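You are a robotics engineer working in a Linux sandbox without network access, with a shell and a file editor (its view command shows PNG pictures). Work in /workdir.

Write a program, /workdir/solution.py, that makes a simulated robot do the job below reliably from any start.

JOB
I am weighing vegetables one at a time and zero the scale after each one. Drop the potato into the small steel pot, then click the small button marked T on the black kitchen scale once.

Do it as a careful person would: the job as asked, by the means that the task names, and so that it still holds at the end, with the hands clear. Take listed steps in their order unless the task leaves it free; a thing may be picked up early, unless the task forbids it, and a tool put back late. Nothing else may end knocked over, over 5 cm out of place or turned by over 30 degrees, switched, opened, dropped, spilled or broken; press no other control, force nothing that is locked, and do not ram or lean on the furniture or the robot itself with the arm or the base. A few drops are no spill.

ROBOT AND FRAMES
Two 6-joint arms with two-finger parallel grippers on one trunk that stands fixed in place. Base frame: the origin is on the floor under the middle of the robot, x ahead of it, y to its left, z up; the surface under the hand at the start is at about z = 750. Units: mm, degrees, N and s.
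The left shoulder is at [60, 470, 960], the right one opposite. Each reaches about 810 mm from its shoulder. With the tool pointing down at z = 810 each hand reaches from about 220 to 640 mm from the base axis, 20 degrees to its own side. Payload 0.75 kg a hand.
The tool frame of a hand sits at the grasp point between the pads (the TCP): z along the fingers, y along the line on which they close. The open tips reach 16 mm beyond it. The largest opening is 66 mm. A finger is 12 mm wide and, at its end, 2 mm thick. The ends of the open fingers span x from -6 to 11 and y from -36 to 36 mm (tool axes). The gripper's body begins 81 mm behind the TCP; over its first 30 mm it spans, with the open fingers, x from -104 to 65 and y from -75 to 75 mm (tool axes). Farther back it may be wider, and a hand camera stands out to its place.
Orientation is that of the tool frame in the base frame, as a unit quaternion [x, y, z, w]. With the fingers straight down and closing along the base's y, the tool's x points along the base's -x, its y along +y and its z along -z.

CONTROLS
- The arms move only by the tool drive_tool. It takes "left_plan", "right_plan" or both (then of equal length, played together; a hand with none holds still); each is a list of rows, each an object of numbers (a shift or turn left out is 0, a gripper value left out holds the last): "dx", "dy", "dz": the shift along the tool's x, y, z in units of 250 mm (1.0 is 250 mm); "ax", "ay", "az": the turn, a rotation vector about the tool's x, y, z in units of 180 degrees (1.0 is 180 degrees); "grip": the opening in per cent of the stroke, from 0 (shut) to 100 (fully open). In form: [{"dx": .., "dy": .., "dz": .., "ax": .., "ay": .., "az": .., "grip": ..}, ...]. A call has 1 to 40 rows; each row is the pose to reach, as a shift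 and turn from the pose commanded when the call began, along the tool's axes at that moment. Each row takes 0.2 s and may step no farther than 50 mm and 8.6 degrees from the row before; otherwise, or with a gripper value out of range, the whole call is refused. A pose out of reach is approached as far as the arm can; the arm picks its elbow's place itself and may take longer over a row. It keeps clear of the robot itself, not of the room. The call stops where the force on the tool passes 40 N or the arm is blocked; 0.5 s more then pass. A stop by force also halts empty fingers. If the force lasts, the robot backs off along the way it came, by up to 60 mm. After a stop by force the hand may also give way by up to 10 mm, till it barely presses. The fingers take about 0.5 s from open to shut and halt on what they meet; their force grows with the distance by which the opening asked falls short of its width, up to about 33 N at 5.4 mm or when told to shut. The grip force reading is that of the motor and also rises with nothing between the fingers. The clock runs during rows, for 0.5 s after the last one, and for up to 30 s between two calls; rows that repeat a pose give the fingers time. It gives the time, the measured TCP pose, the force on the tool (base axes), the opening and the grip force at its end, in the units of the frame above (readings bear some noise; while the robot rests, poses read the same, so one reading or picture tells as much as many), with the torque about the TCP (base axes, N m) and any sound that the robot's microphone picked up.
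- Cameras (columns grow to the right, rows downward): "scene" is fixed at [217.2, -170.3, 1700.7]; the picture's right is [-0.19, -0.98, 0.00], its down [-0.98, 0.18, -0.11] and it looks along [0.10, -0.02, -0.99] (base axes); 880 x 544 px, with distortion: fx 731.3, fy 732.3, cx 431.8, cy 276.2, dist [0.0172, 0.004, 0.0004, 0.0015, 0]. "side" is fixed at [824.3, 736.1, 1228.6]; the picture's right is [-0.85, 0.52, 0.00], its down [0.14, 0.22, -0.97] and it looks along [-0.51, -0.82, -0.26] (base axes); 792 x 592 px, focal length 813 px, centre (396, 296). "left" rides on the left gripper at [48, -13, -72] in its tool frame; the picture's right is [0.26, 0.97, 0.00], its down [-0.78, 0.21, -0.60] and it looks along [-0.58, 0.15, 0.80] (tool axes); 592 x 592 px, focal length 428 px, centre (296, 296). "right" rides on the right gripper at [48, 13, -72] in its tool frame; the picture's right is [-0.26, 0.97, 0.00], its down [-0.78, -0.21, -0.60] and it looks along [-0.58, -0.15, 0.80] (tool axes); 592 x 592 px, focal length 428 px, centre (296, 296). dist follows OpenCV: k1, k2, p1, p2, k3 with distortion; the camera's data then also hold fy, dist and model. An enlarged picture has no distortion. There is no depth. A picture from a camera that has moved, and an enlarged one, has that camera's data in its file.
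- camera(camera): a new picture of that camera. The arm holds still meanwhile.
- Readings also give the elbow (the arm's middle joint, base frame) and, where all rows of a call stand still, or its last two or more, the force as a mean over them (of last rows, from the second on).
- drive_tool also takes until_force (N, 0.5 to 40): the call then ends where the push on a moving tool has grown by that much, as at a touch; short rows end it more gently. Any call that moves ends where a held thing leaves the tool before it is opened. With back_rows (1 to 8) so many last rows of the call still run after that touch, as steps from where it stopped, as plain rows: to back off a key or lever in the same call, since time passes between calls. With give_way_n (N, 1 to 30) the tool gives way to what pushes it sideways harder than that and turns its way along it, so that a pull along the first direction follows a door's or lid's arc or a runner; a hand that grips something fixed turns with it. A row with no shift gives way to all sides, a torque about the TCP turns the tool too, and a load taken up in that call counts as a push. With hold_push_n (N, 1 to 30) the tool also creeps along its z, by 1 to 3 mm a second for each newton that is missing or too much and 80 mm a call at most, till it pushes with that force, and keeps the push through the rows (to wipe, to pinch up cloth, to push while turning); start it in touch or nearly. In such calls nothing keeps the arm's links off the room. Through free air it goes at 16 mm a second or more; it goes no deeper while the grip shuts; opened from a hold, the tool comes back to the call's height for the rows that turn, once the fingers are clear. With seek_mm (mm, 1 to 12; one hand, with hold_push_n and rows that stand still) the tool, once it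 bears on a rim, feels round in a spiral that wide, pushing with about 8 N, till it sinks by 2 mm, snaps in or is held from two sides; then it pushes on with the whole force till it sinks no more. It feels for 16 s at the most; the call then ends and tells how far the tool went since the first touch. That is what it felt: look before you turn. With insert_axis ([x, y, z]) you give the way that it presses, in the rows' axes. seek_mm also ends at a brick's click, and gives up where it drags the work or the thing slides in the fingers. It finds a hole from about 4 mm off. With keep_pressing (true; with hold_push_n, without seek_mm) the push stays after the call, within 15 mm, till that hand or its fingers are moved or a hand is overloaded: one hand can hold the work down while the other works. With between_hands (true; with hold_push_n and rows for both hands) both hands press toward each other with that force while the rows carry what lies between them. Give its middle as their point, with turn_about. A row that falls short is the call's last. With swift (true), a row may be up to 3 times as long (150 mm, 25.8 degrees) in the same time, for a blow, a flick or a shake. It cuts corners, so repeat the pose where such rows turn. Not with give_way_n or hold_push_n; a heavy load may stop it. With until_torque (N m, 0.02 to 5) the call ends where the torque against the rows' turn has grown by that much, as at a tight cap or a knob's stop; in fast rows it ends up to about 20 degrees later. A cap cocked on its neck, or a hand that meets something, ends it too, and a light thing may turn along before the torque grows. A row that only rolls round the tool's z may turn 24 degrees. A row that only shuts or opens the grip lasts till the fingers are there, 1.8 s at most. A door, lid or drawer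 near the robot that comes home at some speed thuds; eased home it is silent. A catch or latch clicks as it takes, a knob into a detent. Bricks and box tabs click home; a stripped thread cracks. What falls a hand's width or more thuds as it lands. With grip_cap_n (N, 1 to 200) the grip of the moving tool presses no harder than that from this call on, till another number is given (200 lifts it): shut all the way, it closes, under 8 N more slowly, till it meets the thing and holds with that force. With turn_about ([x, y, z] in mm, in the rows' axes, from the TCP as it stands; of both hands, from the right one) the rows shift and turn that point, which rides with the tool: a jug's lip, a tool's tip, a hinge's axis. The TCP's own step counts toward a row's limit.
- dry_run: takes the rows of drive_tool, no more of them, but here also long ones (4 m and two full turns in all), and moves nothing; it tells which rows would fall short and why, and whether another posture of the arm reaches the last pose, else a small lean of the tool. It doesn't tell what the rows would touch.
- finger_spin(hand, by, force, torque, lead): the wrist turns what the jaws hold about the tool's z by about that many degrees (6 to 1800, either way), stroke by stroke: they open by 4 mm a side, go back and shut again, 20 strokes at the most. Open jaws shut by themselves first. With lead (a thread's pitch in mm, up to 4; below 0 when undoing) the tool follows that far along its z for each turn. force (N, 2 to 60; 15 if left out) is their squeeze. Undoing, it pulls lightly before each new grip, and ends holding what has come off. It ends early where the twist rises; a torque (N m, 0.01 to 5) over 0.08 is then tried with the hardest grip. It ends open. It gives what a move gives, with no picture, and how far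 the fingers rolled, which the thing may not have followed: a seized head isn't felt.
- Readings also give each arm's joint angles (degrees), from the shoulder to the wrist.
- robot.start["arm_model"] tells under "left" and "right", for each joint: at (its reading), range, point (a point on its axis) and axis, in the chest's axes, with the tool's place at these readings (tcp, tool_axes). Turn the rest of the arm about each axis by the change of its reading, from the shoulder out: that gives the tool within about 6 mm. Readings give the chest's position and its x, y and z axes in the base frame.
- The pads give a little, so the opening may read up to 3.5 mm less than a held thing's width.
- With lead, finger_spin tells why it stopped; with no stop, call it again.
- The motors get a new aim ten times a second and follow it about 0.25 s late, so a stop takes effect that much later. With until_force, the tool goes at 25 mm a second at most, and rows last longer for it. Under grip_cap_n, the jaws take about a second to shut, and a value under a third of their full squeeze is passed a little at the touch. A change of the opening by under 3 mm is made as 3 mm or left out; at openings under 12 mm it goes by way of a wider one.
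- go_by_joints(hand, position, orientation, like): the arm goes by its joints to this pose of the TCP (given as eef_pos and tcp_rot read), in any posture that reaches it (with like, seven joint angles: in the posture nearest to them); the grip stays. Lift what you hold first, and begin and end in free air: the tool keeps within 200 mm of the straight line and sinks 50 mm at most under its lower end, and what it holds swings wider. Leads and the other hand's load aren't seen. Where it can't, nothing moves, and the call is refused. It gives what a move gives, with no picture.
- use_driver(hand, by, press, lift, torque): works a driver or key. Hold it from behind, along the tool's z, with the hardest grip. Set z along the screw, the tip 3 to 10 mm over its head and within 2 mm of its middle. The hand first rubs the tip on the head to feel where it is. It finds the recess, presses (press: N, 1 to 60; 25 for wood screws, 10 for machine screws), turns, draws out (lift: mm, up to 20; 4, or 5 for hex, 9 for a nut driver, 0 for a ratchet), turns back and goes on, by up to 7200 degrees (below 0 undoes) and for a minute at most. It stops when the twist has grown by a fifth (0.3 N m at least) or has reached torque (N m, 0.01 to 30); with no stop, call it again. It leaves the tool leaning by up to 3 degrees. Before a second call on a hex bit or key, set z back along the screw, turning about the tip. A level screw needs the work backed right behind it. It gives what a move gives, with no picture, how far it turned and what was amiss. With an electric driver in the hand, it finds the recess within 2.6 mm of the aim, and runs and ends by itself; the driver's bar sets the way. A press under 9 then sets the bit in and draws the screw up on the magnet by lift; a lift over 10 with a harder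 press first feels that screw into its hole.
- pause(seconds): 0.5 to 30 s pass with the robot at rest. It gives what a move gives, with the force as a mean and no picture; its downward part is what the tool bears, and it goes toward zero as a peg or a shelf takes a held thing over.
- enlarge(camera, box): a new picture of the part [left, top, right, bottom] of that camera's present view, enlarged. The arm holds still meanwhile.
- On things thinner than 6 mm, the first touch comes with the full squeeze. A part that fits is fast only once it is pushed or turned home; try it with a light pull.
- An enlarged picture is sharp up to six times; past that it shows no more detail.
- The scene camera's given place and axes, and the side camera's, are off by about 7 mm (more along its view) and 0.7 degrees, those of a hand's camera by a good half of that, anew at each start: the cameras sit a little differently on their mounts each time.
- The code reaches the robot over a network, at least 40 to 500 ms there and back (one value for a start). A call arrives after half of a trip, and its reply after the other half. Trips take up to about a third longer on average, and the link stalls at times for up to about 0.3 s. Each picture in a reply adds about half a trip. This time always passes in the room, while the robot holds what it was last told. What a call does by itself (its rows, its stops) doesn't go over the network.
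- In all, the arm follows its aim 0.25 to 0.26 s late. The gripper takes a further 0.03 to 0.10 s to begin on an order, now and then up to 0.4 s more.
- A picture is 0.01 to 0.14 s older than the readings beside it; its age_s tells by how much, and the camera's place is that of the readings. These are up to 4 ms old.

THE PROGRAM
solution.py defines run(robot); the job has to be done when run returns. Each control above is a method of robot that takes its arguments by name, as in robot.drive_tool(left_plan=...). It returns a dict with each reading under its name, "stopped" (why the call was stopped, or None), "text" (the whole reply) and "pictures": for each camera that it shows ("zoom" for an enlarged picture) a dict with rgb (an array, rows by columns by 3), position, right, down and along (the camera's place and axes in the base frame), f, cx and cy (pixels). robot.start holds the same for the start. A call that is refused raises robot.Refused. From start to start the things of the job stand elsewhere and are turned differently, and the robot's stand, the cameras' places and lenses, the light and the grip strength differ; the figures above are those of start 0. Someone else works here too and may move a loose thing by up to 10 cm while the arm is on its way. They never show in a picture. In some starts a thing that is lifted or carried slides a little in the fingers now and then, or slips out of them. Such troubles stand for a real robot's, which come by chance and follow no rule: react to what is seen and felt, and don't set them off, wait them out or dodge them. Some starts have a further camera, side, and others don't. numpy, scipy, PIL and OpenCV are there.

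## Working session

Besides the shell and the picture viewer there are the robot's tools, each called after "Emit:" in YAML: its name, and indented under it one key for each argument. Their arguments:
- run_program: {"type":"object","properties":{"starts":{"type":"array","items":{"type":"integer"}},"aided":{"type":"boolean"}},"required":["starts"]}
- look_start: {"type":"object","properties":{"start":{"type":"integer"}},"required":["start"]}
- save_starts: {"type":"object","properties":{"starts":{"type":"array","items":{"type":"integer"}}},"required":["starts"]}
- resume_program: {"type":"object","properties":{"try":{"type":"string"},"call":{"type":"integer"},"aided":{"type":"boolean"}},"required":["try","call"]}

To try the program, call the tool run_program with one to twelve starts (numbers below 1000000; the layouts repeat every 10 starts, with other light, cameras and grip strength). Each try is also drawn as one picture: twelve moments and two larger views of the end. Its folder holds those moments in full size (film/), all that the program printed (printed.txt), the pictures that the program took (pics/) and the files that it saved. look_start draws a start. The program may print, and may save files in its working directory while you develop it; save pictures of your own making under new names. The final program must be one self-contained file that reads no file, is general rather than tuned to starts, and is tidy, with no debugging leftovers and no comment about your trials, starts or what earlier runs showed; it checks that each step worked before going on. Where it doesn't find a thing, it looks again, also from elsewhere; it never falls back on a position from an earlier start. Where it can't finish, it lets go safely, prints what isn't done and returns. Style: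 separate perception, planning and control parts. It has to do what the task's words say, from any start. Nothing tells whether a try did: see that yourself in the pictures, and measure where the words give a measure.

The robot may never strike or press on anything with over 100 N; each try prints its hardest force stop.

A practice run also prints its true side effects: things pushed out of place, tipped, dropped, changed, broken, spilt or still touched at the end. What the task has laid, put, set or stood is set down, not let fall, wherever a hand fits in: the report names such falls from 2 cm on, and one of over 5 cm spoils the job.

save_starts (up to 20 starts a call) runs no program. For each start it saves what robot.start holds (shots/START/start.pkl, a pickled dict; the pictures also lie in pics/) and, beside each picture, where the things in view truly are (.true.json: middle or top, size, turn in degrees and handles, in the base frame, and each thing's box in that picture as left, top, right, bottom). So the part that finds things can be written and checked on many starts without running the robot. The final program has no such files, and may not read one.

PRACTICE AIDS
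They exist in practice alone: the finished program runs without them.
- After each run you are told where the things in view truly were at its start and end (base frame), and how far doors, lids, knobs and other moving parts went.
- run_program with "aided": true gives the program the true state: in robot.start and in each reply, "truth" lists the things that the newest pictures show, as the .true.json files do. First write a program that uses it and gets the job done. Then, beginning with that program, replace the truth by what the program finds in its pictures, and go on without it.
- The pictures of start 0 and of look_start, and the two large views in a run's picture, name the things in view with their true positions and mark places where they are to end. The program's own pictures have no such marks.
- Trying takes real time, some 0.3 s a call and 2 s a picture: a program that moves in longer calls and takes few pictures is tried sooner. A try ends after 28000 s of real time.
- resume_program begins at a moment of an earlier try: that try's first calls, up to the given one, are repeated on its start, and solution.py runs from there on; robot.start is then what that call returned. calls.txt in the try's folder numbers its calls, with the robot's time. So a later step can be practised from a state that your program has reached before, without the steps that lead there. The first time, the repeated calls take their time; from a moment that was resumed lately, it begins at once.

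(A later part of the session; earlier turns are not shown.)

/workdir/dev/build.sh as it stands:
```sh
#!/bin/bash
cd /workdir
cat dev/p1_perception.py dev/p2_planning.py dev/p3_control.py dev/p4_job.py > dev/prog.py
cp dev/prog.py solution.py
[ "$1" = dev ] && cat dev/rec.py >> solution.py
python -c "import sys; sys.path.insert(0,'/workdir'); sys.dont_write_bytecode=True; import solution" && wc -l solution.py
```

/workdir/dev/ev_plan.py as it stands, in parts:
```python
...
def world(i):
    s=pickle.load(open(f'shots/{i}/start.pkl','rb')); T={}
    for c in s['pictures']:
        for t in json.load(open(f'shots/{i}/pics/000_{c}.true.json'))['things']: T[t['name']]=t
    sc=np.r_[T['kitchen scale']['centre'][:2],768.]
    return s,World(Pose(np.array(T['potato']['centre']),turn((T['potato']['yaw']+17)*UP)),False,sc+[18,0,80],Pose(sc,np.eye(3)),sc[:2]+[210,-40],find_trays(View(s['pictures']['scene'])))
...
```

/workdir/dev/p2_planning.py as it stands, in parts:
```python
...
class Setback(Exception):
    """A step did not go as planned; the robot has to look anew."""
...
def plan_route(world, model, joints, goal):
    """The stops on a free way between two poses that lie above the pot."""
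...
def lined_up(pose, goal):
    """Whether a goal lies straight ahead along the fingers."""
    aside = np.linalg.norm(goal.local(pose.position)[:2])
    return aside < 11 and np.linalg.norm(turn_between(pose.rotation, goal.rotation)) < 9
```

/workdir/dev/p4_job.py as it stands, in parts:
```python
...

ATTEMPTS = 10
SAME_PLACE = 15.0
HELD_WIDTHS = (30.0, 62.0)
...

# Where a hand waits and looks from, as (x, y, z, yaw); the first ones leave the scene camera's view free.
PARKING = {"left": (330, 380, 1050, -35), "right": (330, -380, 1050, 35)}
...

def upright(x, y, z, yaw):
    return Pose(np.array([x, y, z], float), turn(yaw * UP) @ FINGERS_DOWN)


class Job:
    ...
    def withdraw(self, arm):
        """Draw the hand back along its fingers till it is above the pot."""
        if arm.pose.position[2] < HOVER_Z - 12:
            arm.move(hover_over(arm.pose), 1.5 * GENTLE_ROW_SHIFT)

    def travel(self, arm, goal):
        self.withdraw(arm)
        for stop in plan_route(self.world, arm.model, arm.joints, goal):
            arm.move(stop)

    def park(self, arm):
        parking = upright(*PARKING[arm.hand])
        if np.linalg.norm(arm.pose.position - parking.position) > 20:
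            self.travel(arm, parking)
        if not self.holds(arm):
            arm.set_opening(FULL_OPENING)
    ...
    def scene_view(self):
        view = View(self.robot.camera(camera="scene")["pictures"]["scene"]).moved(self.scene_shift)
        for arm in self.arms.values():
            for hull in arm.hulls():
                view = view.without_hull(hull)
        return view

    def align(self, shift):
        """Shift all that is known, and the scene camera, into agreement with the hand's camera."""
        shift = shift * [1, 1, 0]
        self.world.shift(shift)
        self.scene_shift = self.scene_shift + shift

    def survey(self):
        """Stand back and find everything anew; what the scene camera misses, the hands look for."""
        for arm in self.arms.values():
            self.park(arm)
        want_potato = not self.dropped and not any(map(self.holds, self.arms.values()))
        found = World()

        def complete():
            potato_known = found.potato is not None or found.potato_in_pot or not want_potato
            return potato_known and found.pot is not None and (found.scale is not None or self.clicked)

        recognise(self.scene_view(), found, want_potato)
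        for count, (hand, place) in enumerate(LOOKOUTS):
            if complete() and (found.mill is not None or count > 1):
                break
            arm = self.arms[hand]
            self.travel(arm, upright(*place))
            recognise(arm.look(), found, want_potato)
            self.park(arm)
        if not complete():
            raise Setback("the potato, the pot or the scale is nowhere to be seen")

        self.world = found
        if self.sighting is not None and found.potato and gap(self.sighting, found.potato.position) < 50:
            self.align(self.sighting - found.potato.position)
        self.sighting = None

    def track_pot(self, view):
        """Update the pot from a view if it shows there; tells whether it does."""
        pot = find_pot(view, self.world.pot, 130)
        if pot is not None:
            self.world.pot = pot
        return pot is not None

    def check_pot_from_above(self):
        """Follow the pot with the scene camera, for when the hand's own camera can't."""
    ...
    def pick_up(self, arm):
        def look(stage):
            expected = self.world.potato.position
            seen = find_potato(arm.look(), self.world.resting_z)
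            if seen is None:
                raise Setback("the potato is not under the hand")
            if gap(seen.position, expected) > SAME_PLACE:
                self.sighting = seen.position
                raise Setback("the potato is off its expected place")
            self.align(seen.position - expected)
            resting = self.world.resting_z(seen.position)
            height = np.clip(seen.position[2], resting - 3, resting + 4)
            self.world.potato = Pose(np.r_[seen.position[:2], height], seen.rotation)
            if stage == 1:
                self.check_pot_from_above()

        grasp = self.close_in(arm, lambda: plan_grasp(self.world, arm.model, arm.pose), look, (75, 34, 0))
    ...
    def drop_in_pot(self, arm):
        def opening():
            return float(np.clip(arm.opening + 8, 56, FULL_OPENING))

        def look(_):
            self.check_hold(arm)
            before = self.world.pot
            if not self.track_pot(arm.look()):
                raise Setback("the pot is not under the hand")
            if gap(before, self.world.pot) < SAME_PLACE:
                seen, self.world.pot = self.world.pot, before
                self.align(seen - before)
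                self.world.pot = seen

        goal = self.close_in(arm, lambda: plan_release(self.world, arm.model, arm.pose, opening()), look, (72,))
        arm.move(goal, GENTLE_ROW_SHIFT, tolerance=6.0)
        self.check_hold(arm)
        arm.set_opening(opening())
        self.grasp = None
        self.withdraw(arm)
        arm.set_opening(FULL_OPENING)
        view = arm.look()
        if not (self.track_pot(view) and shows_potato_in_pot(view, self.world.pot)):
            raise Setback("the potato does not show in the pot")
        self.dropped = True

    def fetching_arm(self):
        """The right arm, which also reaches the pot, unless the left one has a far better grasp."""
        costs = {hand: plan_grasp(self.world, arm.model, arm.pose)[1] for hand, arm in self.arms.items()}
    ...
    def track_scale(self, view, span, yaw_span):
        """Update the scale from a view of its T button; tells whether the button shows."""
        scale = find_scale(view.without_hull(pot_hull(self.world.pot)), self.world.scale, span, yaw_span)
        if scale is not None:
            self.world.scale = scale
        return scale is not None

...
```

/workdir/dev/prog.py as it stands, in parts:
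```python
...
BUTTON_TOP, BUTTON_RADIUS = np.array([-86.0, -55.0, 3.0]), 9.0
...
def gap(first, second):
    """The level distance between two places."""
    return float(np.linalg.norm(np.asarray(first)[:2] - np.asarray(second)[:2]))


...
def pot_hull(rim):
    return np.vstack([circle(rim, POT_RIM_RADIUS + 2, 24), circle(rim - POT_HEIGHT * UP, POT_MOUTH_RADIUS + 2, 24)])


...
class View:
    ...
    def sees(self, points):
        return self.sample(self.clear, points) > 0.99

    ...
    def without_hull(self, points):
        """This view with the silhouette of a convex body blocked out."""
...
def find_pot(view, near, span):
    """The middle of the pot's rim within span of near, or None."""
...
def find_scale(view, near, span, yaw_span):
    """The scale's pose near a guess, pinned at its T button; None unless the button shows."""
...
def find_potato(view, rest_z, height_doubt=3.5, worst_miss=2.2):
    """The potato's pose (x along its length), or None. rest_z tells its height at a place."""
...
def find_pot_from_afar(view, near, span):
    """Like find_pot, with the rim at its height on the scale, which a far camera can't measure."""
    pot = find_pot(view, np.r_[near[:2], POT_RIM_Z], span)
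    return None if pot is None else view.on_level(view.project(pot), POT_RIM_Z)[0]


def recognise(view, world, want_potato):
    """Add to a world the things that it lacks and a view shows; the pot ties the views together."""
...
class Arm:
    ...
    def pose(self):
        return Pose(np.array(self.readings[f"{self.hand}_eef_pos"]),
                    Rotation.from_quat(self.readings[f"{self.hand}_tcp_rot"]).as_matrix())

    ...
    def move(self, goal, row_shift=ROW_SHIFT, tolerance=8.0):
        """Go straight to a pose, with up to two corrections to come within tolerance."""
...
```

```bash
cd /workdir; python - <<'E'
p='dev/p4_job.py'; s=open(p).read()
s=s.replace("ATTEMPTS = 10","ATTEMPTS = 14")
a=s.index('# Where a hand waits'); b=s.index('def upright')
s=s[:a]+'''# Where a hand waits, clear of the scene camera's view, and where it looks from, as (x, y, z, yaw).
PARKING = {"left": (330, 380, 1050, -35), "right": (330, -380, 1050, 35)}
LOOKOUTS = (("right", (380, -170, 1060, 0)), ("right", (280, -130, 1070, 30)),
            ("left", (300, 120, 1050, -20)), ("right", PARKING["right"]),
            ("right", (450, -300, 1030, 100)), ("left", (480, 220, 1030, -110)),
            ("right", (300, -200, 1070, -50)))


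'''+s[b:]
s=s.replace('''        self.withdraw(arm)
        for stop in plan_route(self.world, arm.model, arm.joints, goal):
            arm.move(stop)

    def park(self, arm):
        parking = upright(*PARKING[arm.hand])
        if np.linalg.norm(arm.pose.position - parking.position) > 20:
            self.travel(arm, parking)
''','''        self.withdraw(arm)
        if np.linalg.norm(arm.pose.position - goal.position) > 12 or not lined_up(arm.pose, goal):
            for stop in plan_route(self.world, arm.model, arm.joints, goal):
                arm.move(stop)

    def park(self, arm):
        self.travel(arm, upright(*PARKING[arm.hand]))
''')
s=s.replace('''        recognise(self.scene_view(), found, want_potato)
        for count, (hand, place) in enumerate(LOOKOUTS):
            if complete() and (found.mill is not None or count > 1):
                break
''','''        recognise(self.scene_view(), found, want_potato)
        if found.mill is None:
            found.mill = self.world.mill
        for count, (hand, place) in enumerate(LOOKOUTS):
            if complete() and (found.mill is not None or count > 1):
                break
''')
s=s.replace("        pot = find_pot(view, self.world.pot, 130)\n        if pot is None and view.sees(","        pot = find_pot_from_afar(view, self.world.pot, 130)\n        if pot is None and view.sees(")
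s=s.replace('''            seen = find_potato(arm.look(), self.world.resting_z)
''','''            view = arm.look()
            seen = find_potato(view, self.world.resting_z)
''')
s=s.replace('''            if stage == 1:
                self.check_pot_from_above()
''','''            if stage < 2:
                print("    world pot", self.world.pot.round(1)); find_pot(view, self.world.pot, 130)
            if stage == 1:
                self.check_pot_from_above()
''')
s=s.replace('''            view = arm.look()
            pot_shows = self.track_pot(view)
            if not self.track_scale(view, *((110, 24) if stage == 0 else (15, 3))):
                raise Setback("the T button is not under the hand")
            if stage < 2 and not pot_shows:
                self.check_pot_from_above()
''','''            view, expected = arm.look(), self.world.scale.place(BUTTON_TOP)
            pot = find_pot(view, self.world.pot, 130)
            view = view.without_hull(pot_hull(self.world.pot if pot is None else pot))
            scale = find_scale(view, self.world.scale, *((110, 24) if stage == 0 else (15, 3)))
            if scale is None:
                raise Setback("the T button is not under the hand")
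            if gap(scale.place(BUTTON_TOP), expected) > GREATEST_CAMERA_ERROR:
                raise Setback("the scale is off its expected place")
            self.align(scale.place(BUTTON_TOP) - expected)
            self.world.scale = scale
            print("    world pot", self.world.pot.round(1))
            if pot is not None and gap(pot, self.world.pot) > SAME_PLACE:
                self.world.pot = pot
            elif stage < 2:
                self.check_pot_from_above()
''')
s=s.replace("SAME_PLACE = 15.0","SAME_PLACE, GREATEST_CAMERA_ERROR = 15.0, 55.0")
open(p,'w').write(s)
E
dev/build.sh dev; python dev/ev_plan.py | tail -8
```

```text
1417 solution.py
   press [ 337.2 -163.3  799.4] yaw 28 lean 5 roll 0 cost 1.6 0.1s [ 48.7  25.1 108.9  -2.4  41.4  22.5]
right (380, -170, 1060, 0) [43.2 16.  68.7  0.  95.3 43.1]
right (280, -130, 1070, 30) [57.1  9.  76.6  0.  94.4 27.1]
left (300, 120, 1050, -20) [55.5 12.8 75.2  0.  92.  35.5]
right (330, -380, 1050, 35) [ 18.4 -14.  107.1  -0.   87.  -16.6]
right (450, -300, 1030, 100) [ 23.6  13.   78.7  -0.   88.3 -76.5]
left (480, 220, 1030, -110) [ 30.8  27.3  56.9  -0.   95.8 -79.3]
right (300, -200, 1070, -50) [48.4  0.4 87.7  0.  91.9 98.3]
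```

Emit:
run_program:
  starts: [25,22,23,24,27]

```text
start 25: the program ran to its end; ended at 171 s after 70 calls; force stops 0; side effects: none; picture: runs/007_start25/film.png
truly, at the start (base frame, mm): potato middle [568.0, -3.0, 772.0], turned 173.0 degrees; small steel pot middle [488.0, -160.0, 808.0], turned -90.0 degrees; kitchen scale tare button middle [384.0, -215.0, 769.0], slid to -0.0 (shut 0.0, open 2.0); spice mill crank middle [616.0, -200.0, 909.0], turned to 0.0 degrees (shut 0.0, open 360.0); kitchen scale middle [470.0, -160.0, 759.0], turned -90.0 degrees; steel plate middle [580.0, -440.0, 762.0], turned 102.0 degrees; box spice mill middle [680.0, -200.0, 816.0], turned 180.0 degrees; steel bowl middle [630.0, -490.0, 773.0], turned 157.0 degrees; spice mill drawer middle [680.0, -178.0, 774.0], slid to 0.0 (shut 0.0, open 70.0)
truly, at the end (base frame, mm): potato middle [568.0, -3.0, 772.0], turned 173.0 degrees; small steel pot middle [488.0, -160.0, 808.0], turned -90.0 degrees; kitchen scale tare button middle [384.0, -215.0, 769.0], slid to -0.0 (shut 0.0, open 2.0); spice mill crank middle [616.0, -200.0, 909.0], turned to 0.0 degrees (shut 0.0, open 360.0); kitchen scale middle [470.0, -160.0, 759.0], turned -90.0 degrees; steel plate middle [580.0, -440.0, 762.0], turned 102.0 degrees; steel bowl middle [630.0, -490.0, 773.0], turned 157.0 degrees
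truly, parts that move: kitchen scale tare button slides from 0 (shut) to 2 (open) mm: -0 at the start, -0 to -0 on the way, -0 at the end; spice mill crank turns from 0 (shut) to 360 (open) degrees: 0 at the start, 0 to 0 on the way, 0 at the end; spice mill drawer slides from 0 (shut) to 70 (open) mm: 0 at the start, 0 to 0 on the way, 0 at the end
shift: (array([6.8, 4.2, 7.2]), 0.72) (0.1s)
    find_potato: None (0.1s)
Looking again: the potato is not under the hand.
    plan_route: 1 (0.0s)
  [60] t=146.8 left rows=17 pos=[328.4, 381.9, 1052.0] F=[7.4, -2.5, -0.7] open=65.9 heard=None stop=None
    err [-1.6  1.9  2. ] [-1.1 -0.5 -0.2]
  [61] camera {'camera': 'scene'}
    find_pot: [ 496.7 -167.3  848.3] (0.1s)
    find_scale_case: [ 481.2 -168.3  767. ] yaw -0.5 (0.5s)
    find_mill: [ 687.1 -207.2] (0.0s)
    shows_potato_in_pot: False (0.0s)
    find_potato: [579.2 -12.8 771.8] yaw 6.4 (0.0s)
    plan_grasp: [577.6 -10.3 780.5] yaw -3 lean 40 roll -13 cost 12.5 (0.1s)
    plan_grasp: None (0.8s)
    plan_grasp: [577.6 -10.3 780.5] yaw -3 lean 40 roll -13 cost 12.5 (0.1s)
    plan_route: 1 (0.0s)
  [62] t=152.7 left rows=17 pos=[473.7, 53.3, 910.3] F=[-11.0, 13.6, 1.0] open=65.9 heard=None stop=None
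  [63] t=154.0 left rows=3 pos=[476.6, 48.0, 918.8] F=[-6.7, 9.2, -5.2] open=65.9 heard=None stop=None
    err [ 0.4 -0.3 -1.2] [0.4 0.1 0.1]
  [64] camera {'camera': 'left'}
    find_camera_shift: (array([7.1, 4.6, 7.3]), 0.77) (0.1s)
    find_potato: None (0.1s)
Looking again: the potato is not under the hand.
    plan_route: 1 (0.0s)
  [65] t=158.6 left rows=17 pos=[330.8, 379.7, 1049.8] F=[11.1, -5.8, 3.0] open=65.9 heard=None stop=None
    err [ 0.8 -0.3 -0.2] [-0.8 -0.3 -0.5]
  [66] camera {'camera': 'scene'}
    find_pot: [ 496.8 -167.4  847.9] (0.1s)
    find_scale_case: [ 481.2 -167.9  767. ] yaw -0.6 (0.5s)
    find_mill: [ 689.1 -208.6] (0.0s)
    shows_potato_in_pot: False (0.0s)
    find_potato: [579.1 -12.8 771.8] yaw 5.8 (0.0s)
    plan_grasp: [577.6 -10.4 780.3] yaw -4 lean 40 roll -13 cost 12.2 (0.1s)
    plan_grasp: None (0.8s)
    plan_grasp: [577.6 -10.4 780.3] yaw -4 lean 40 roll -13 cost 12.2 (0.1s)
    plan_route: 1 (0.0s)
  [67] t=164.7 left rows=17 pos=[477.0, 51.2, 909.6] F=[-11.9, 13.1, 1.2] open=65.9 heard=None stop=None
  [68] t=166.0 left rows=3 pos=[475.9, 49.9, 915.2] F=[13.5, -15.4, -3.1] open=65.9 heard=None stop=None
    err [-0.2  1.7 -4.8] [0.  0.3 0.1]
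  [69] camera {'camera': 'left'}
    find_camera_shift: (array([6.8, 4.8, 7.2]), 0.72) (0.1s)
    find_potato: None (0.1s)
Looking again: the potato is not under the hand.
    plan_route: 1 (0.0s)
  [70] t=170.7 left rows=17 pos=[327.6, 380.6, 1053.4] F=[4.8, -3.1, -2.4] open=65.9 heard=None stop=None
    err [-2.4  0.6  3.4] [-1.1 -1.  -0.3]
Not done: the potato is not in the pot, so the T button was left alone.

start 22: the program ran to its end; ended at 123 s after 69 calls; force stops 0; side effects: none; picture: runs/007_start22/film.png
truly, at the start (base frame, mm): potato middle [467.0, 41.0, 772.0], turned 88.0 degrees; small steel pot middle [388.0, -110.0, 808.0], turned -90.0 degrees; kitchen scale tare button middle [284.0, -165.0, 769.0], slid to -0.0 (shut 0.0, open 2.0); spice mill crank middle [516.0, -150.0, 909.0], turned to 0.0 degrees (shut 0.0, open 360.0); kitchen scale middle [370.0, -110.0, 759.0], turned -90.0 degrees; spice mill drawer middle [580.0, -128.0, 774.0], slid to 0.0 (shut 0.0, open 70.0); box spice mill middle [580.0, -150.0, 816.0], turned 180.0 degrees
truly, at the end (base frame, mm): potato middle [389.0, -108.0, 794.0], turned 93.0 degrees; small steel pot middle [388.0, -110.0, 808.0], turned -90.0 degrees; kitchen scale tare button middle [284.0, -165.0, 769.0], slid to -0.0 (shut 0.0, open 2.0); steel plate middle [480.0, -390.0, 762.0], turned 102.0 degrees; spice mill crank middle [516.0, -150.0, 909.0], turned to 0.0 degrees (shut 0.0, open 360.0); steel bowl middle [530.0, -440.0, 773.0], turned 157.0 degrees; kitchen scale middle [370.0, -110.0, 759.0], turned -90.0 degrees; box spice mill middle [580.0, -150.0, 816.0], turned 180.0 degrees
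truly, parts that move: kitchen scale tare button slides from 0 (shut) to 2 (open) mm: -0 at the start, -0 to -0 on the way, -0 at the end; spice mill crank turns from 0 (shut) to 360 (open) degrees: 0 at the start, 0 to 0 on the way, 0 at the end; spice mill drawer slides from 0 (shut) to 70 (open) mm: 0 at the start, 0 to 0 on the way, 0 at the end
 {'camera': 'right'}
    find_pot: [ 388.4 -103.   847.3] (0.0s)
    shows_potato_in_pot: True (0.0s)
    plan_press: [ 287.9 -159.2  799.2] yaw 29 lean 5 roll 0 cost 1.4 (0.1s)
    plan_route: 1 (0.0s)
  [55] t=101.0 right rows=20 pos=[279.0, -164.6, 922.6] F=[8.1, 11.6, -2.5] open=66.0 heard=None stop=None
    err [ 0.2 -0.1  2.6] [ 0.6 -0.7 -0.2]
  [56] camera {'camera': 'right'}
    find_pot: [ 388.8 -105.9  851.6] (0.0s)
    find_scale: [ 371.8 -102.8  770.1] yaw -1.7 (0.2s)
    world pot [387.8 -97.3 847.3]
  [57] camera {'camera': 'scene'}
    find_pot: [387.5 -97.9 850.3] (0.0s)
  [58] t=105.1 right rows=3 pos=[278.4, -164.7, 922.3] F=[5.8, 10.9, -2.4] open=0.0 heard=None stop=None
    plan_press: [ 287.3 -153.4  801.5] yaw 29 lean 5 roll 0 cost 0.2 (0.1s)
  [59] t=107.4 right rows=7 pos=[282.8, -156.6, 863.1] F=[1.2, 1.6, 5.7] open=0.0 heard=None stop=None
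    err [ 0.1 -0.5 -0.2] [-0.1  0.2 -0.1]
  [60] camera {'camera': 'right'}
    find_pot: None (0.0s)
    find_scale: [ 370.2 -104.3  769.9] yaw -1.5 (0.1s)
    world pot [386.4 -99.  847.3]
  [61] camera {'camera': 'scene'}
    find_pot: [386.  -99.9 851.1] (0.0s)
    plan_press: [ 286.  -155.2  801.2] yaw 29 lean 5 roll 0 cost 0.2 (0.0s)
  [62] t=110.0 right rows=5 pos=[285.1, -157.0, 828.6] F=[0.9, 3.0, 5.4] open=0.0 heard=None stop=None
    err [ 1.3 -0.6 -0.5] [-0.1  0.1  0. ]
  [63] camera {'camera': 'right'}
    find_pot: None (0.0s)
    find_scale: [ 371.7 -106.2  767.6] yaw -2.3 (0.1s)
    world pot [387.2 -99.8 847.3]
    plan_press: [ 286.7 -156.   799. ] yaw 29 lean 5 roll 0 cost 0.1 (0.1s)
  [64] t=111.9 right rows=4 pos=[286.2, -156.6, 799.4] F=[0.0, 2.1, 5.8] open=0.0 heard=None stop=None
    err [-0.5 -0.6  0.4] [ 0.1 -0.2  0.3]
  [65] t=114.7 right rows=10 pos=[286.9, -155.7, 805.3] F=[0.0, 0.7, -10.3] open=0.0 heard=click stop=None
  [66] t=117.2 right rows=9 pos=[277.4, -159.9, 920.5] F=[1.2, 1.2, -10.1] open=0.0 heard=None stop=None
    err [-0.6  0.8  0.5] [-0.1 -0.3  0.1]
  [67] t=118.9 right rows=3 pos=[277.1, -158.8, 922.4] F=[5.5, 7.3, -3.1] open=66.0 heard=None stop=None
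  [68] camera {'camera': 'right'}
    find_pot: [ 389.1 -105.9  851.2] (0.0s)
    find_scale: [ 371.4 -102.7  770.2] yaw -1.6 (0.1s)
    display_reads_zero: True (0.0s)
    plan_route: 1 (0.0s)
  [69] t=122.7 right rows=12 pos=[330.4, -382.4, 1048.6] F=[1.6, 2.4, -6.9] open=66.0 heard=None stop=None
    err [ 0.4 -2.4 -1.4] [1.1 0.3 0. ]
Done: the potato is in the pot and the T button was clicked once.

start 23: the program ran to its end; ended at 93 s after 49 calls; force stops 1, the hardest at 47 N; side effects: none; picture: runs/007_start23/film.png
truly, at the start (base frame, mm): potato middle [378.0, 33.0, 772.0], turned 15.0 degrees; small steel pot middle [388.0, -110.0, 808.0], turned -90.0 degrees; kitchen scale tare button middle [284.0, -165.0, 769.0], slid to -0.0 (shut 0.0, open 2.0); spice mill crank middle [516.0, -150.0, 909.0], turned to 0.0 degrees (shut 0.0, open 360.0); kitchen scale middle [370.0, -110.0, 759.0], turned -90.0 degrees; box spice mill middle [580.0, -150.0, 816.0], turned 180.0 degrees
truly, at the end (base frame, mm): potato middle [390.0, -136.0, 795.0], turned 24.0 degrees; small steel pot middle [388.0, -110.0, 808.0], turned -90.0 degrees; kitchen scale tare button middle [284.0, -165.0, 769.0], slid to -0.0 (shut 0.0, open 2.0); spice mill crank middle [516.0, -150.0, 909.0], turned to 0.0 degrees (shut 0.0, open 360.0); steel plate middle [480.0, -390.0, 762.0], turned 102.0 degrees; steel bowl middle [530.0, -440.0, 773.0], turned 157.0 degrees; kitchen scale middle [370.0, -110.0, 759.0], turned -90.0 degrees; box spice mill middle [580.0, -150.0, 816.0], turned 180.0 degrees; spice mill drawer middle [580.0, -128.0, 774.0], slid to 0.0 (shut 0.0, open 70.0)
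truly, parts that move: kitchen scale tare button slides from 0 (shut) to 2 (open) mm: -0 at the start, -0 to 1.6 on the way, -0 at the end; spice mill crank turns from 0 (shut) to 360 (open) degrees: 0 at the start, 0 to 0 on the way, 0 at the end; spice mill drawer slides from 0 (shut) to 70 (open) mm: 0 at the start, 0 to 0 on the way, 0 at the end
0 cost 1.3 (0.0s)
    plan_route: 1 (0.0s)
  [35] t=69.3 right rows=8 pos=[269.8, -184.2, 923.0] F=[8.6, 12.4, -0.3] open=66.0 heard=None stop=None
    err [ 0.9 -0.2  3. ] [ 0.3 -0.4 -0.5]
  [36] camera {'camera': 'right'}
    find_pot: [ 393.9 -124.3  841.2] (0.0s)
    find_scale: [ 374.6 -126.1  764. ] yaw -2.1 (0.2s)
    world pot [ 390.2 -123.8  846.3]
  [37] camera {'camera': 'scene'}
    find_pot: [ 389.5 -122.7  837.7] (0.0s)
  [38] t=73.6 right rows=3 pos=[269.0, -184.4, 922.7] F=[6.5, 7.0, -3.2] open=0.0 heard=None stop=None
    plan_press: [ 289.5 -176.4  795.8] yaw 27 lean 10 roll 0 cost 0.3 (0.0s)
  [39] t=76.1 right rows=8 pos=[280.4, -183.0, 856.5] F=[0.1, 2.6, 7.7] open=0.0 heard=None stop=None
    err [ 0.2 -1.2 -0.4] [-0.3  0.4  0.4]
  [40] camera {'camera': 'right'}
    find_pot: None (0.0s)
    find_scale: [ 374.3 -121.2  764.7] yaw -1.6 (0.1s)
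    world pot [ 390.5 -119.7  846.3]
  [41] camera {'camera': 'scene'}
    find_pot: [ 389.8 -118.7  838.2] (0.0s)
    plan_press: [ 289.7 -172.3  796.5] yaw 27 lean 10 roll 0 cost 0.3 (0.0s)
  [42] t=79.0 right rows=5 pos=[285.8, -173.5, 824.6] F=[-6.0, -10.9, 3.9] open=0.0 heard=None stop=None
    err [0.3 1.2 0.6] [ 0.  -0.1 -0.3]
  [43] camera {'camera': 'right'}
    find_pot: None (0.0s)
    find_scale: [ 374.6 -119.   765. ] yaw -1.6 (0.1s)
    world pot [ 390.7 -117.6  846.3]
    plan_press: [ 290.  -170.2  796.8] yaw 27 lean 10 roll 0 cost 0.3 (0.0s)
  [44] t=81.3 right rows=4 pos=[290.7, -169.7, 796.9] F=[-6.8, -9.3, 3.1] open=0.0 heard=None stop=None
    err [0.7 0.5 0.1] [ 0.  -0.2 -0.2]
  [45] t=83.4 right rows=10 pos=[291.2, -169.0, 785.3] F=[0.7, -0.8, 1.3] open=0.3 heard=click stop=stopped in row 7 (right hand): the force on the tool passed its limit at 47 N (the readings are from after the stop); the commanded pose is now the measured one
  [46] t=86.4 right rows=11 pos=[270.2, -182.0, 920.9] F=[0.1, -1.1, -10.2] open=0.0 heard=None stop=None
    err [0.2 0.  0.9] [-0.3 -0.3 -0. ]
  [47] t=89.1 right rows=3 pos=[270.2, -181.9, 921.1] F=[2.2, 2.5, 0.9] open=66.0 heard=None stop=None
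  [48] camera {'camera': 'right'}
    find_pot: [ 394.  -124.4  841.5] (0.0s)
    find_scale: [ 374.8 -126.1  764.3] yaw -2.2 (0.1s)
    display_reads_zero: True (0.0s)
    plan_route: 1 (0.0s)
  [49] t=92.7 right rows=11 pos=[327.9, -380.2, 1047.2] F=[-6.4, 0.0, -8.0] open=66.0 heard=None stop=None
    err [-2.1 -0.2 -2.8] [1.  0.3 0.2]
Done: the potato is in the pot and the T button was clicked once.

start 24: the program ran to its end; ended at 159 s after 66 calls; force stops 0; side effects: none; picture: runs/007_start24/film.png
truly, at the start (base frame, mm): potato middle [369.0, 92.0, 772.0], turned -73.0 degrees; small steel pot middle [438.0, -60.0, 808.0], turned -90.0 degrees; kitchen scale tare button middle [334.0, -115.0, 769.0], slid to -0.0 (shut 0.0, open 2.0); spice mill crank middle [566.0, -100.0, 909.0], turned to 0.0 degrees (shut 0.0, open 360.0); kitchen scale middle [420.0, -60.0, 759.0], turned -90.0 degrees; box spice mill middle [630.0, -100.0, 816.0], turned 180.0 degrees; steel plate middle [530.0, -340.0, 762.0], turned 102.0 degrees; spice mill drawer middle [630.0, -78.0, 774.0], slid to 0.0 (shut 0.0, open 70.0)
truly, at the end (base frame, mm): potato middle [369.0, 92.0, 772.0], turned -73.0 degrees; small steel pot middle [438.0, -60.0, 808.0], turned -90.0 degrees; kitchen scale tare button middle [334.0, -115.0, 769.0], slid to -0.0 (shut 0.0, open 2.0); steel plate middle [530.0, -340.0, 762.0], turned 102.0 degrees; steel bowl middle [580.0, -390.0, 773.0], turned 157.0 degrees; spice mill crank middle [566.0, -100.0, 909.0], turned to 0.0 degrees (shut 0.0, open 360.0); kitchen scale middle [420.0, -60.0, 759.0], turned -90.0 degrees
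truly, parts that move: kitchen scale tare button slides from 0 (shut) to 2 (open) mm: -0 at the start, -0 to -0 on the way, -0 at the end; spice mill crank turns from 0 (shut) to 360 (open) degrees: 0 at the start, 0 to 0 on the way, 0 at the end; spice mill drawer slides from 0 (shut) to 70 (open) mm: 0 at the start, 0 to 0 on the way, 0 at the end
ato: [374.2 103.8 771.7] yaw 120.7 (0.0s)
Looking again: the potato is off its expected place.
    plan_route: 1 (0.0s)
  [57] t=137.0 right rows=20 pos=[329.4, -381.0, 1046.2] F=[7.5, 3.9, -1.9] open=66.0 heard=None stop=None
    err [-0.6 -1.  -3.8] [ 1.5 -0.1  0. ]
  [58] camera {'camera': 'scene'}
    find_pot: [440.  -68.4 850.8] (0.1s)
    find_scale_case: [421.8 -67.5 766.8] yaw 0.1 (0.5s)
    find_mill: None (0.0s)
    shows_potato_in_pot: False (0.0s)
    find_potato: [371.3  87.2 771.9] yaw -58.7 (0.0s)
    plan_grasp: [376.2 100.6 773.9] yaw -59 lean 0 roll -0 cost 1.0 (0.0s)
    plan_grasp: [370.3 103.9 782.3] yaw 124 lean 20 roll -18 cost 9.1 (0.1s)
    plan_grasp: [376.2 100.6 773.9] yaw -59 lean 0 roll -0 cost 1.0 (0.0s)
    plan_route: 1 (0.0s)
  [59] t=141.7 left rows=14 pos=[377.7, 101.9, 916.9] F=[-14.3, 16.0, -3.3] open=66.0 heard=None stop=None
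    err [ 1.5  1.3 -3.1] [0.9 0.3 0.1]
  [60] camera {'camera': 'left'}
    find_camera_shift: (array([5.6, 3. , 2. ]), 0.88) (0.2s)
    find_potato: [371.5  87.1 772.4] yaw -54.0 (0.0s)
Looking again: the potato is off its expected place.
    plan_route: 1 (0.0s)
  [61] t=145.9 left rows=14 pos=[329.7, 380.7, 1049.5] F=[13.4, -5.2, 3.5] open=66.0 heard=None stop=None
    err [-0.3  0.7 -0.5] [-0.9 -0.1 -0.3]
  [62] camera {'camera': 'scene'}
    find_pot: [442.9 -51.7 850.8] (0.1s)
    find_scale_case: [424.6 -50.9 766.9] yaw 0.0 (0.5s)
    find_mill: None (0.0s)
    shows_potato_in_pot: False (0.0s)
    find_potato: [374.1 103.8 771.9] yaw -58.5 (0.0s)
    plan_grasp: [373.5  83.9 773.9] yaw -58 lean 0 roll -0 cost 1.0 (0.0s)
    plan_grasp: [368.4  88.6 779.7] yaw 123 lean 15 roll -13 cost 5.0 (0.1s)
    plan_grasp: [368.4  88.6 779.7] yaw 123 lean 15 roll -13 cost 5.0 (0.1s)
    plan_route: 1 (0.0s)
  [63] t=151.9 right rows=21 pos=[345.6, 53.0, 907.9] F=[-12.4, -25.1, -4.5] open=66.0 heard=None stop=None
  [64] t=153.2 right rows=3 pos=[349.1, 54.5, 915.0] F=[-1.5, -2.9, -7.0] open=66.0 heard=None stop=None
    err [-0.5 -1.5 -5. ] [-0.7  0.3 -0.1]
  [65] camera {'camera': 'right'}
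    find_camera_shift: (array([-1.3, -1.2,  1.2]), 0.58) (0.1s)
    find_potato: [374.  103.5 771.7] yaw -60.3 (0.0s)
Looking again: the potato is off its expected place.
    plan_route: 1 (0.0s)
  [66] t=158.6 right rows=21 pos=[328.3, -381.0, 1049.6] F=[9.0, 5.0, 0.1] open=66.0 heard=None stop=None
    err [-1.7 -1.  -0.4] [ 1.9 -0.4  0.2]
Not done: the potato is not in the pot, so the T button was left alone.

start 27: the program ran to its end; ended at 248 s after 134 calls; force stops 0; side effects: none; picture: runs/007_start27/film.png
truly, at the start (base frame, mm): potato middle [488.0, 56.0, 772.0], turned 8.0 degrees; small steel pot middle [438.0, -110.0, 808.0], turned -90.0 degrees; kitchen scale tare button middle [334.0, -165.0, 769.0], slid to -0.0 (shut 0.0, open 2.0); spice mill crank middle [566.0, -150.0, 909.0], turned to 0.0 degrees (shut 0.0, open 360.0); kitchen scale middle [420.0, -110.0, 759.0], turned -90.0 degrees; box spice mill middle [630.0, -150.0, 816.0], turned 180.0 degrees
truly, at the end (base frame, mm): potato middle [443.0, -115.0, 794.0], turned 16.0 degrees; small steel pot middle [440.0, -111.0, 808.0], turned -91.0 degrees; kitchen scale tare button middle [334.0, -165.0, 769.0], slid to -0.0 (shut 0.0, open 2.0); spice mill crank middle [566.0, -150.0, 909.0], turned to 0.0 degrees (shut 0.0, open 360.0); steel plate middle [530.0, -390.0, 762.0], turned 102.0 degrees; steel bowl middle [580.0, -440.0, 773.0], turned 157.0 degrees; kitchen scale middle [420.0, -110.0, 759.0], turned -90.0 degrees
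truly, parts that move: kitchen scale tare button slides from 0 (shut) to 2 (open) mm: -0 at the start, -0 to -0 on the way, -0 at the end; spice mill crank turns from 0 (shut) to 360 (open) degrees: 0 at the start, 0 to 0 on the way, 0 at the end; spice mill drawer slides from 0 (shut) to 70 (open) mm: 0 at the start, 0 to 0 on the way, 0 at the end

    find_mill: None (0.0s)
    plan_press: [ 348.4 -168.2  799. ] yaw 26 lean 5 roll 0 cost 0.6 (0.1s)
    plan_route: 1 (0.0s)
  [121] t=224.8 right rows=11 pos=[340.8, -174.5, 915.9] F=[-9.0, -11.3, 0.0] open=65.9 heard=None stop=None
    err [ 1.6 -1.  -4.1] [-0.6  0.2 -0.4]
  [122] camera {'camera': 'right'}
    find_camera_shift: (array([-8.3,  2.2, -0.7]), 0.69) (0.1s)
    find_pot: [ 439.8 -102.4  848.7] (0.0s)
    find_scale: [ 424.5 -106.9  765.7] yaw 5.4 (0.2s)
    world pot [ 449.9 -117.2  848. ]
  [123] t=229.3 right rows=3 pos=[341.9, -172.6, 916.4] F=[-3.5, -4.3, 2.5] open=0.0 heard=None stop=None
    plan_press: [ 347.  -167.6  797.1] yaw 35 lean 5 roll -0 cost 0.8 (0.1s)
  [124] t=231.5 right rows=7 pos=[340.8, -172.2, 858.5] F=[-0.6, 0.7, 3.9] open=0.0 heard=None stop=None
    err [-1.5 -1.9 -0.4] [-0.1  0.3 -0.2]
  [125] camera {'camera': 'right'}
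    find_pot: None (0.0s)
    find_scale: [ 419.  -101.5  765.7] yaw 6.4 (0.1s)
    world pot [435.3 -98.3 848.7]
  [126] camera {'camera': 'scene'}
    find_pot: [ 445.9 -112.8  852.3] (0.0s)
    plan_press: [ 342.9 -164.1  797.1] yaw 26 lean 5 roll 0 cost 0.5 (0.1s)
  [127] t=234.4 right rows=5 pos=[340.8, -164.8, 825.9] F=[2.8, 1.7, 6.2] open=0.0 heard=None stop=None
    err [0.  0.5 0.9] [-0.2 -0.1  0.2]
  [128] camera {'camera': 'right'}
    find_pot: None (0.0s)
    find_scale: [416.6 -98.7 766. ] yaw 6.6 (0.1s)
    world pot [ 443.8 -110.2  848. ]
    plan_press: [ 340.8 -161.6  797.4] yaw 26 lean 5 roll 0 cost 0.1 (0.0s)
  [129] t=236.6 right rows=4 pos=[340.4, -161.8, 796.9] F=[1.3, 1.6, 7.0] open=0.0 heard=None stop=None
    err [-0.4 -0.2 -0.5] [ 0.1  0.2 -0.3]
  [130] t=239.4 right rows=10 pos=[340.9, -162.1, 801.7] F=[-0.1, -0.4, -10.2] open=0.0 heard=click stop=None
  [131] t=242.0 right rows=9 pos=[332.2, -168.1, 920.7] F=[0.7, -0.4, -9.8] open=0.0 heard=None stop=None
    err [-0.3 -1.4  0.7] [-0.2 -0.2 -0.2]
  [132] t=243.8 right rows=3 pos=[331.2, -166.7, 921.6] F=[1.6, 2.3, -7.8] open=65.9 heard=None stop=None
  [133] camera {'camera': 'right'}
    find_camera_shift: (array([-8.2,  2.2, -0.9]), 0.72) (0.1s)
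    find_pot: [ 441.  -101.8  849.7] (0.0s)
    find_scale: [ 426.2 -106.3  765.8] yaw 5.2 (0.1s)
    display_reads_zero: True (0.0s)
    plan_route: 1 (0.0s)
  [134] t=247.5 right rows=11 pos=[328.5, -380.6, 1050.4] F=[1.9, 1.9, -8.2] open=65.9 heard=None stop=None
    err [-1.5 -0.6  0.4] [ 0.6 -0.2 -0.2]
Done: the potato is in the pot and the T button was clicked once.
```

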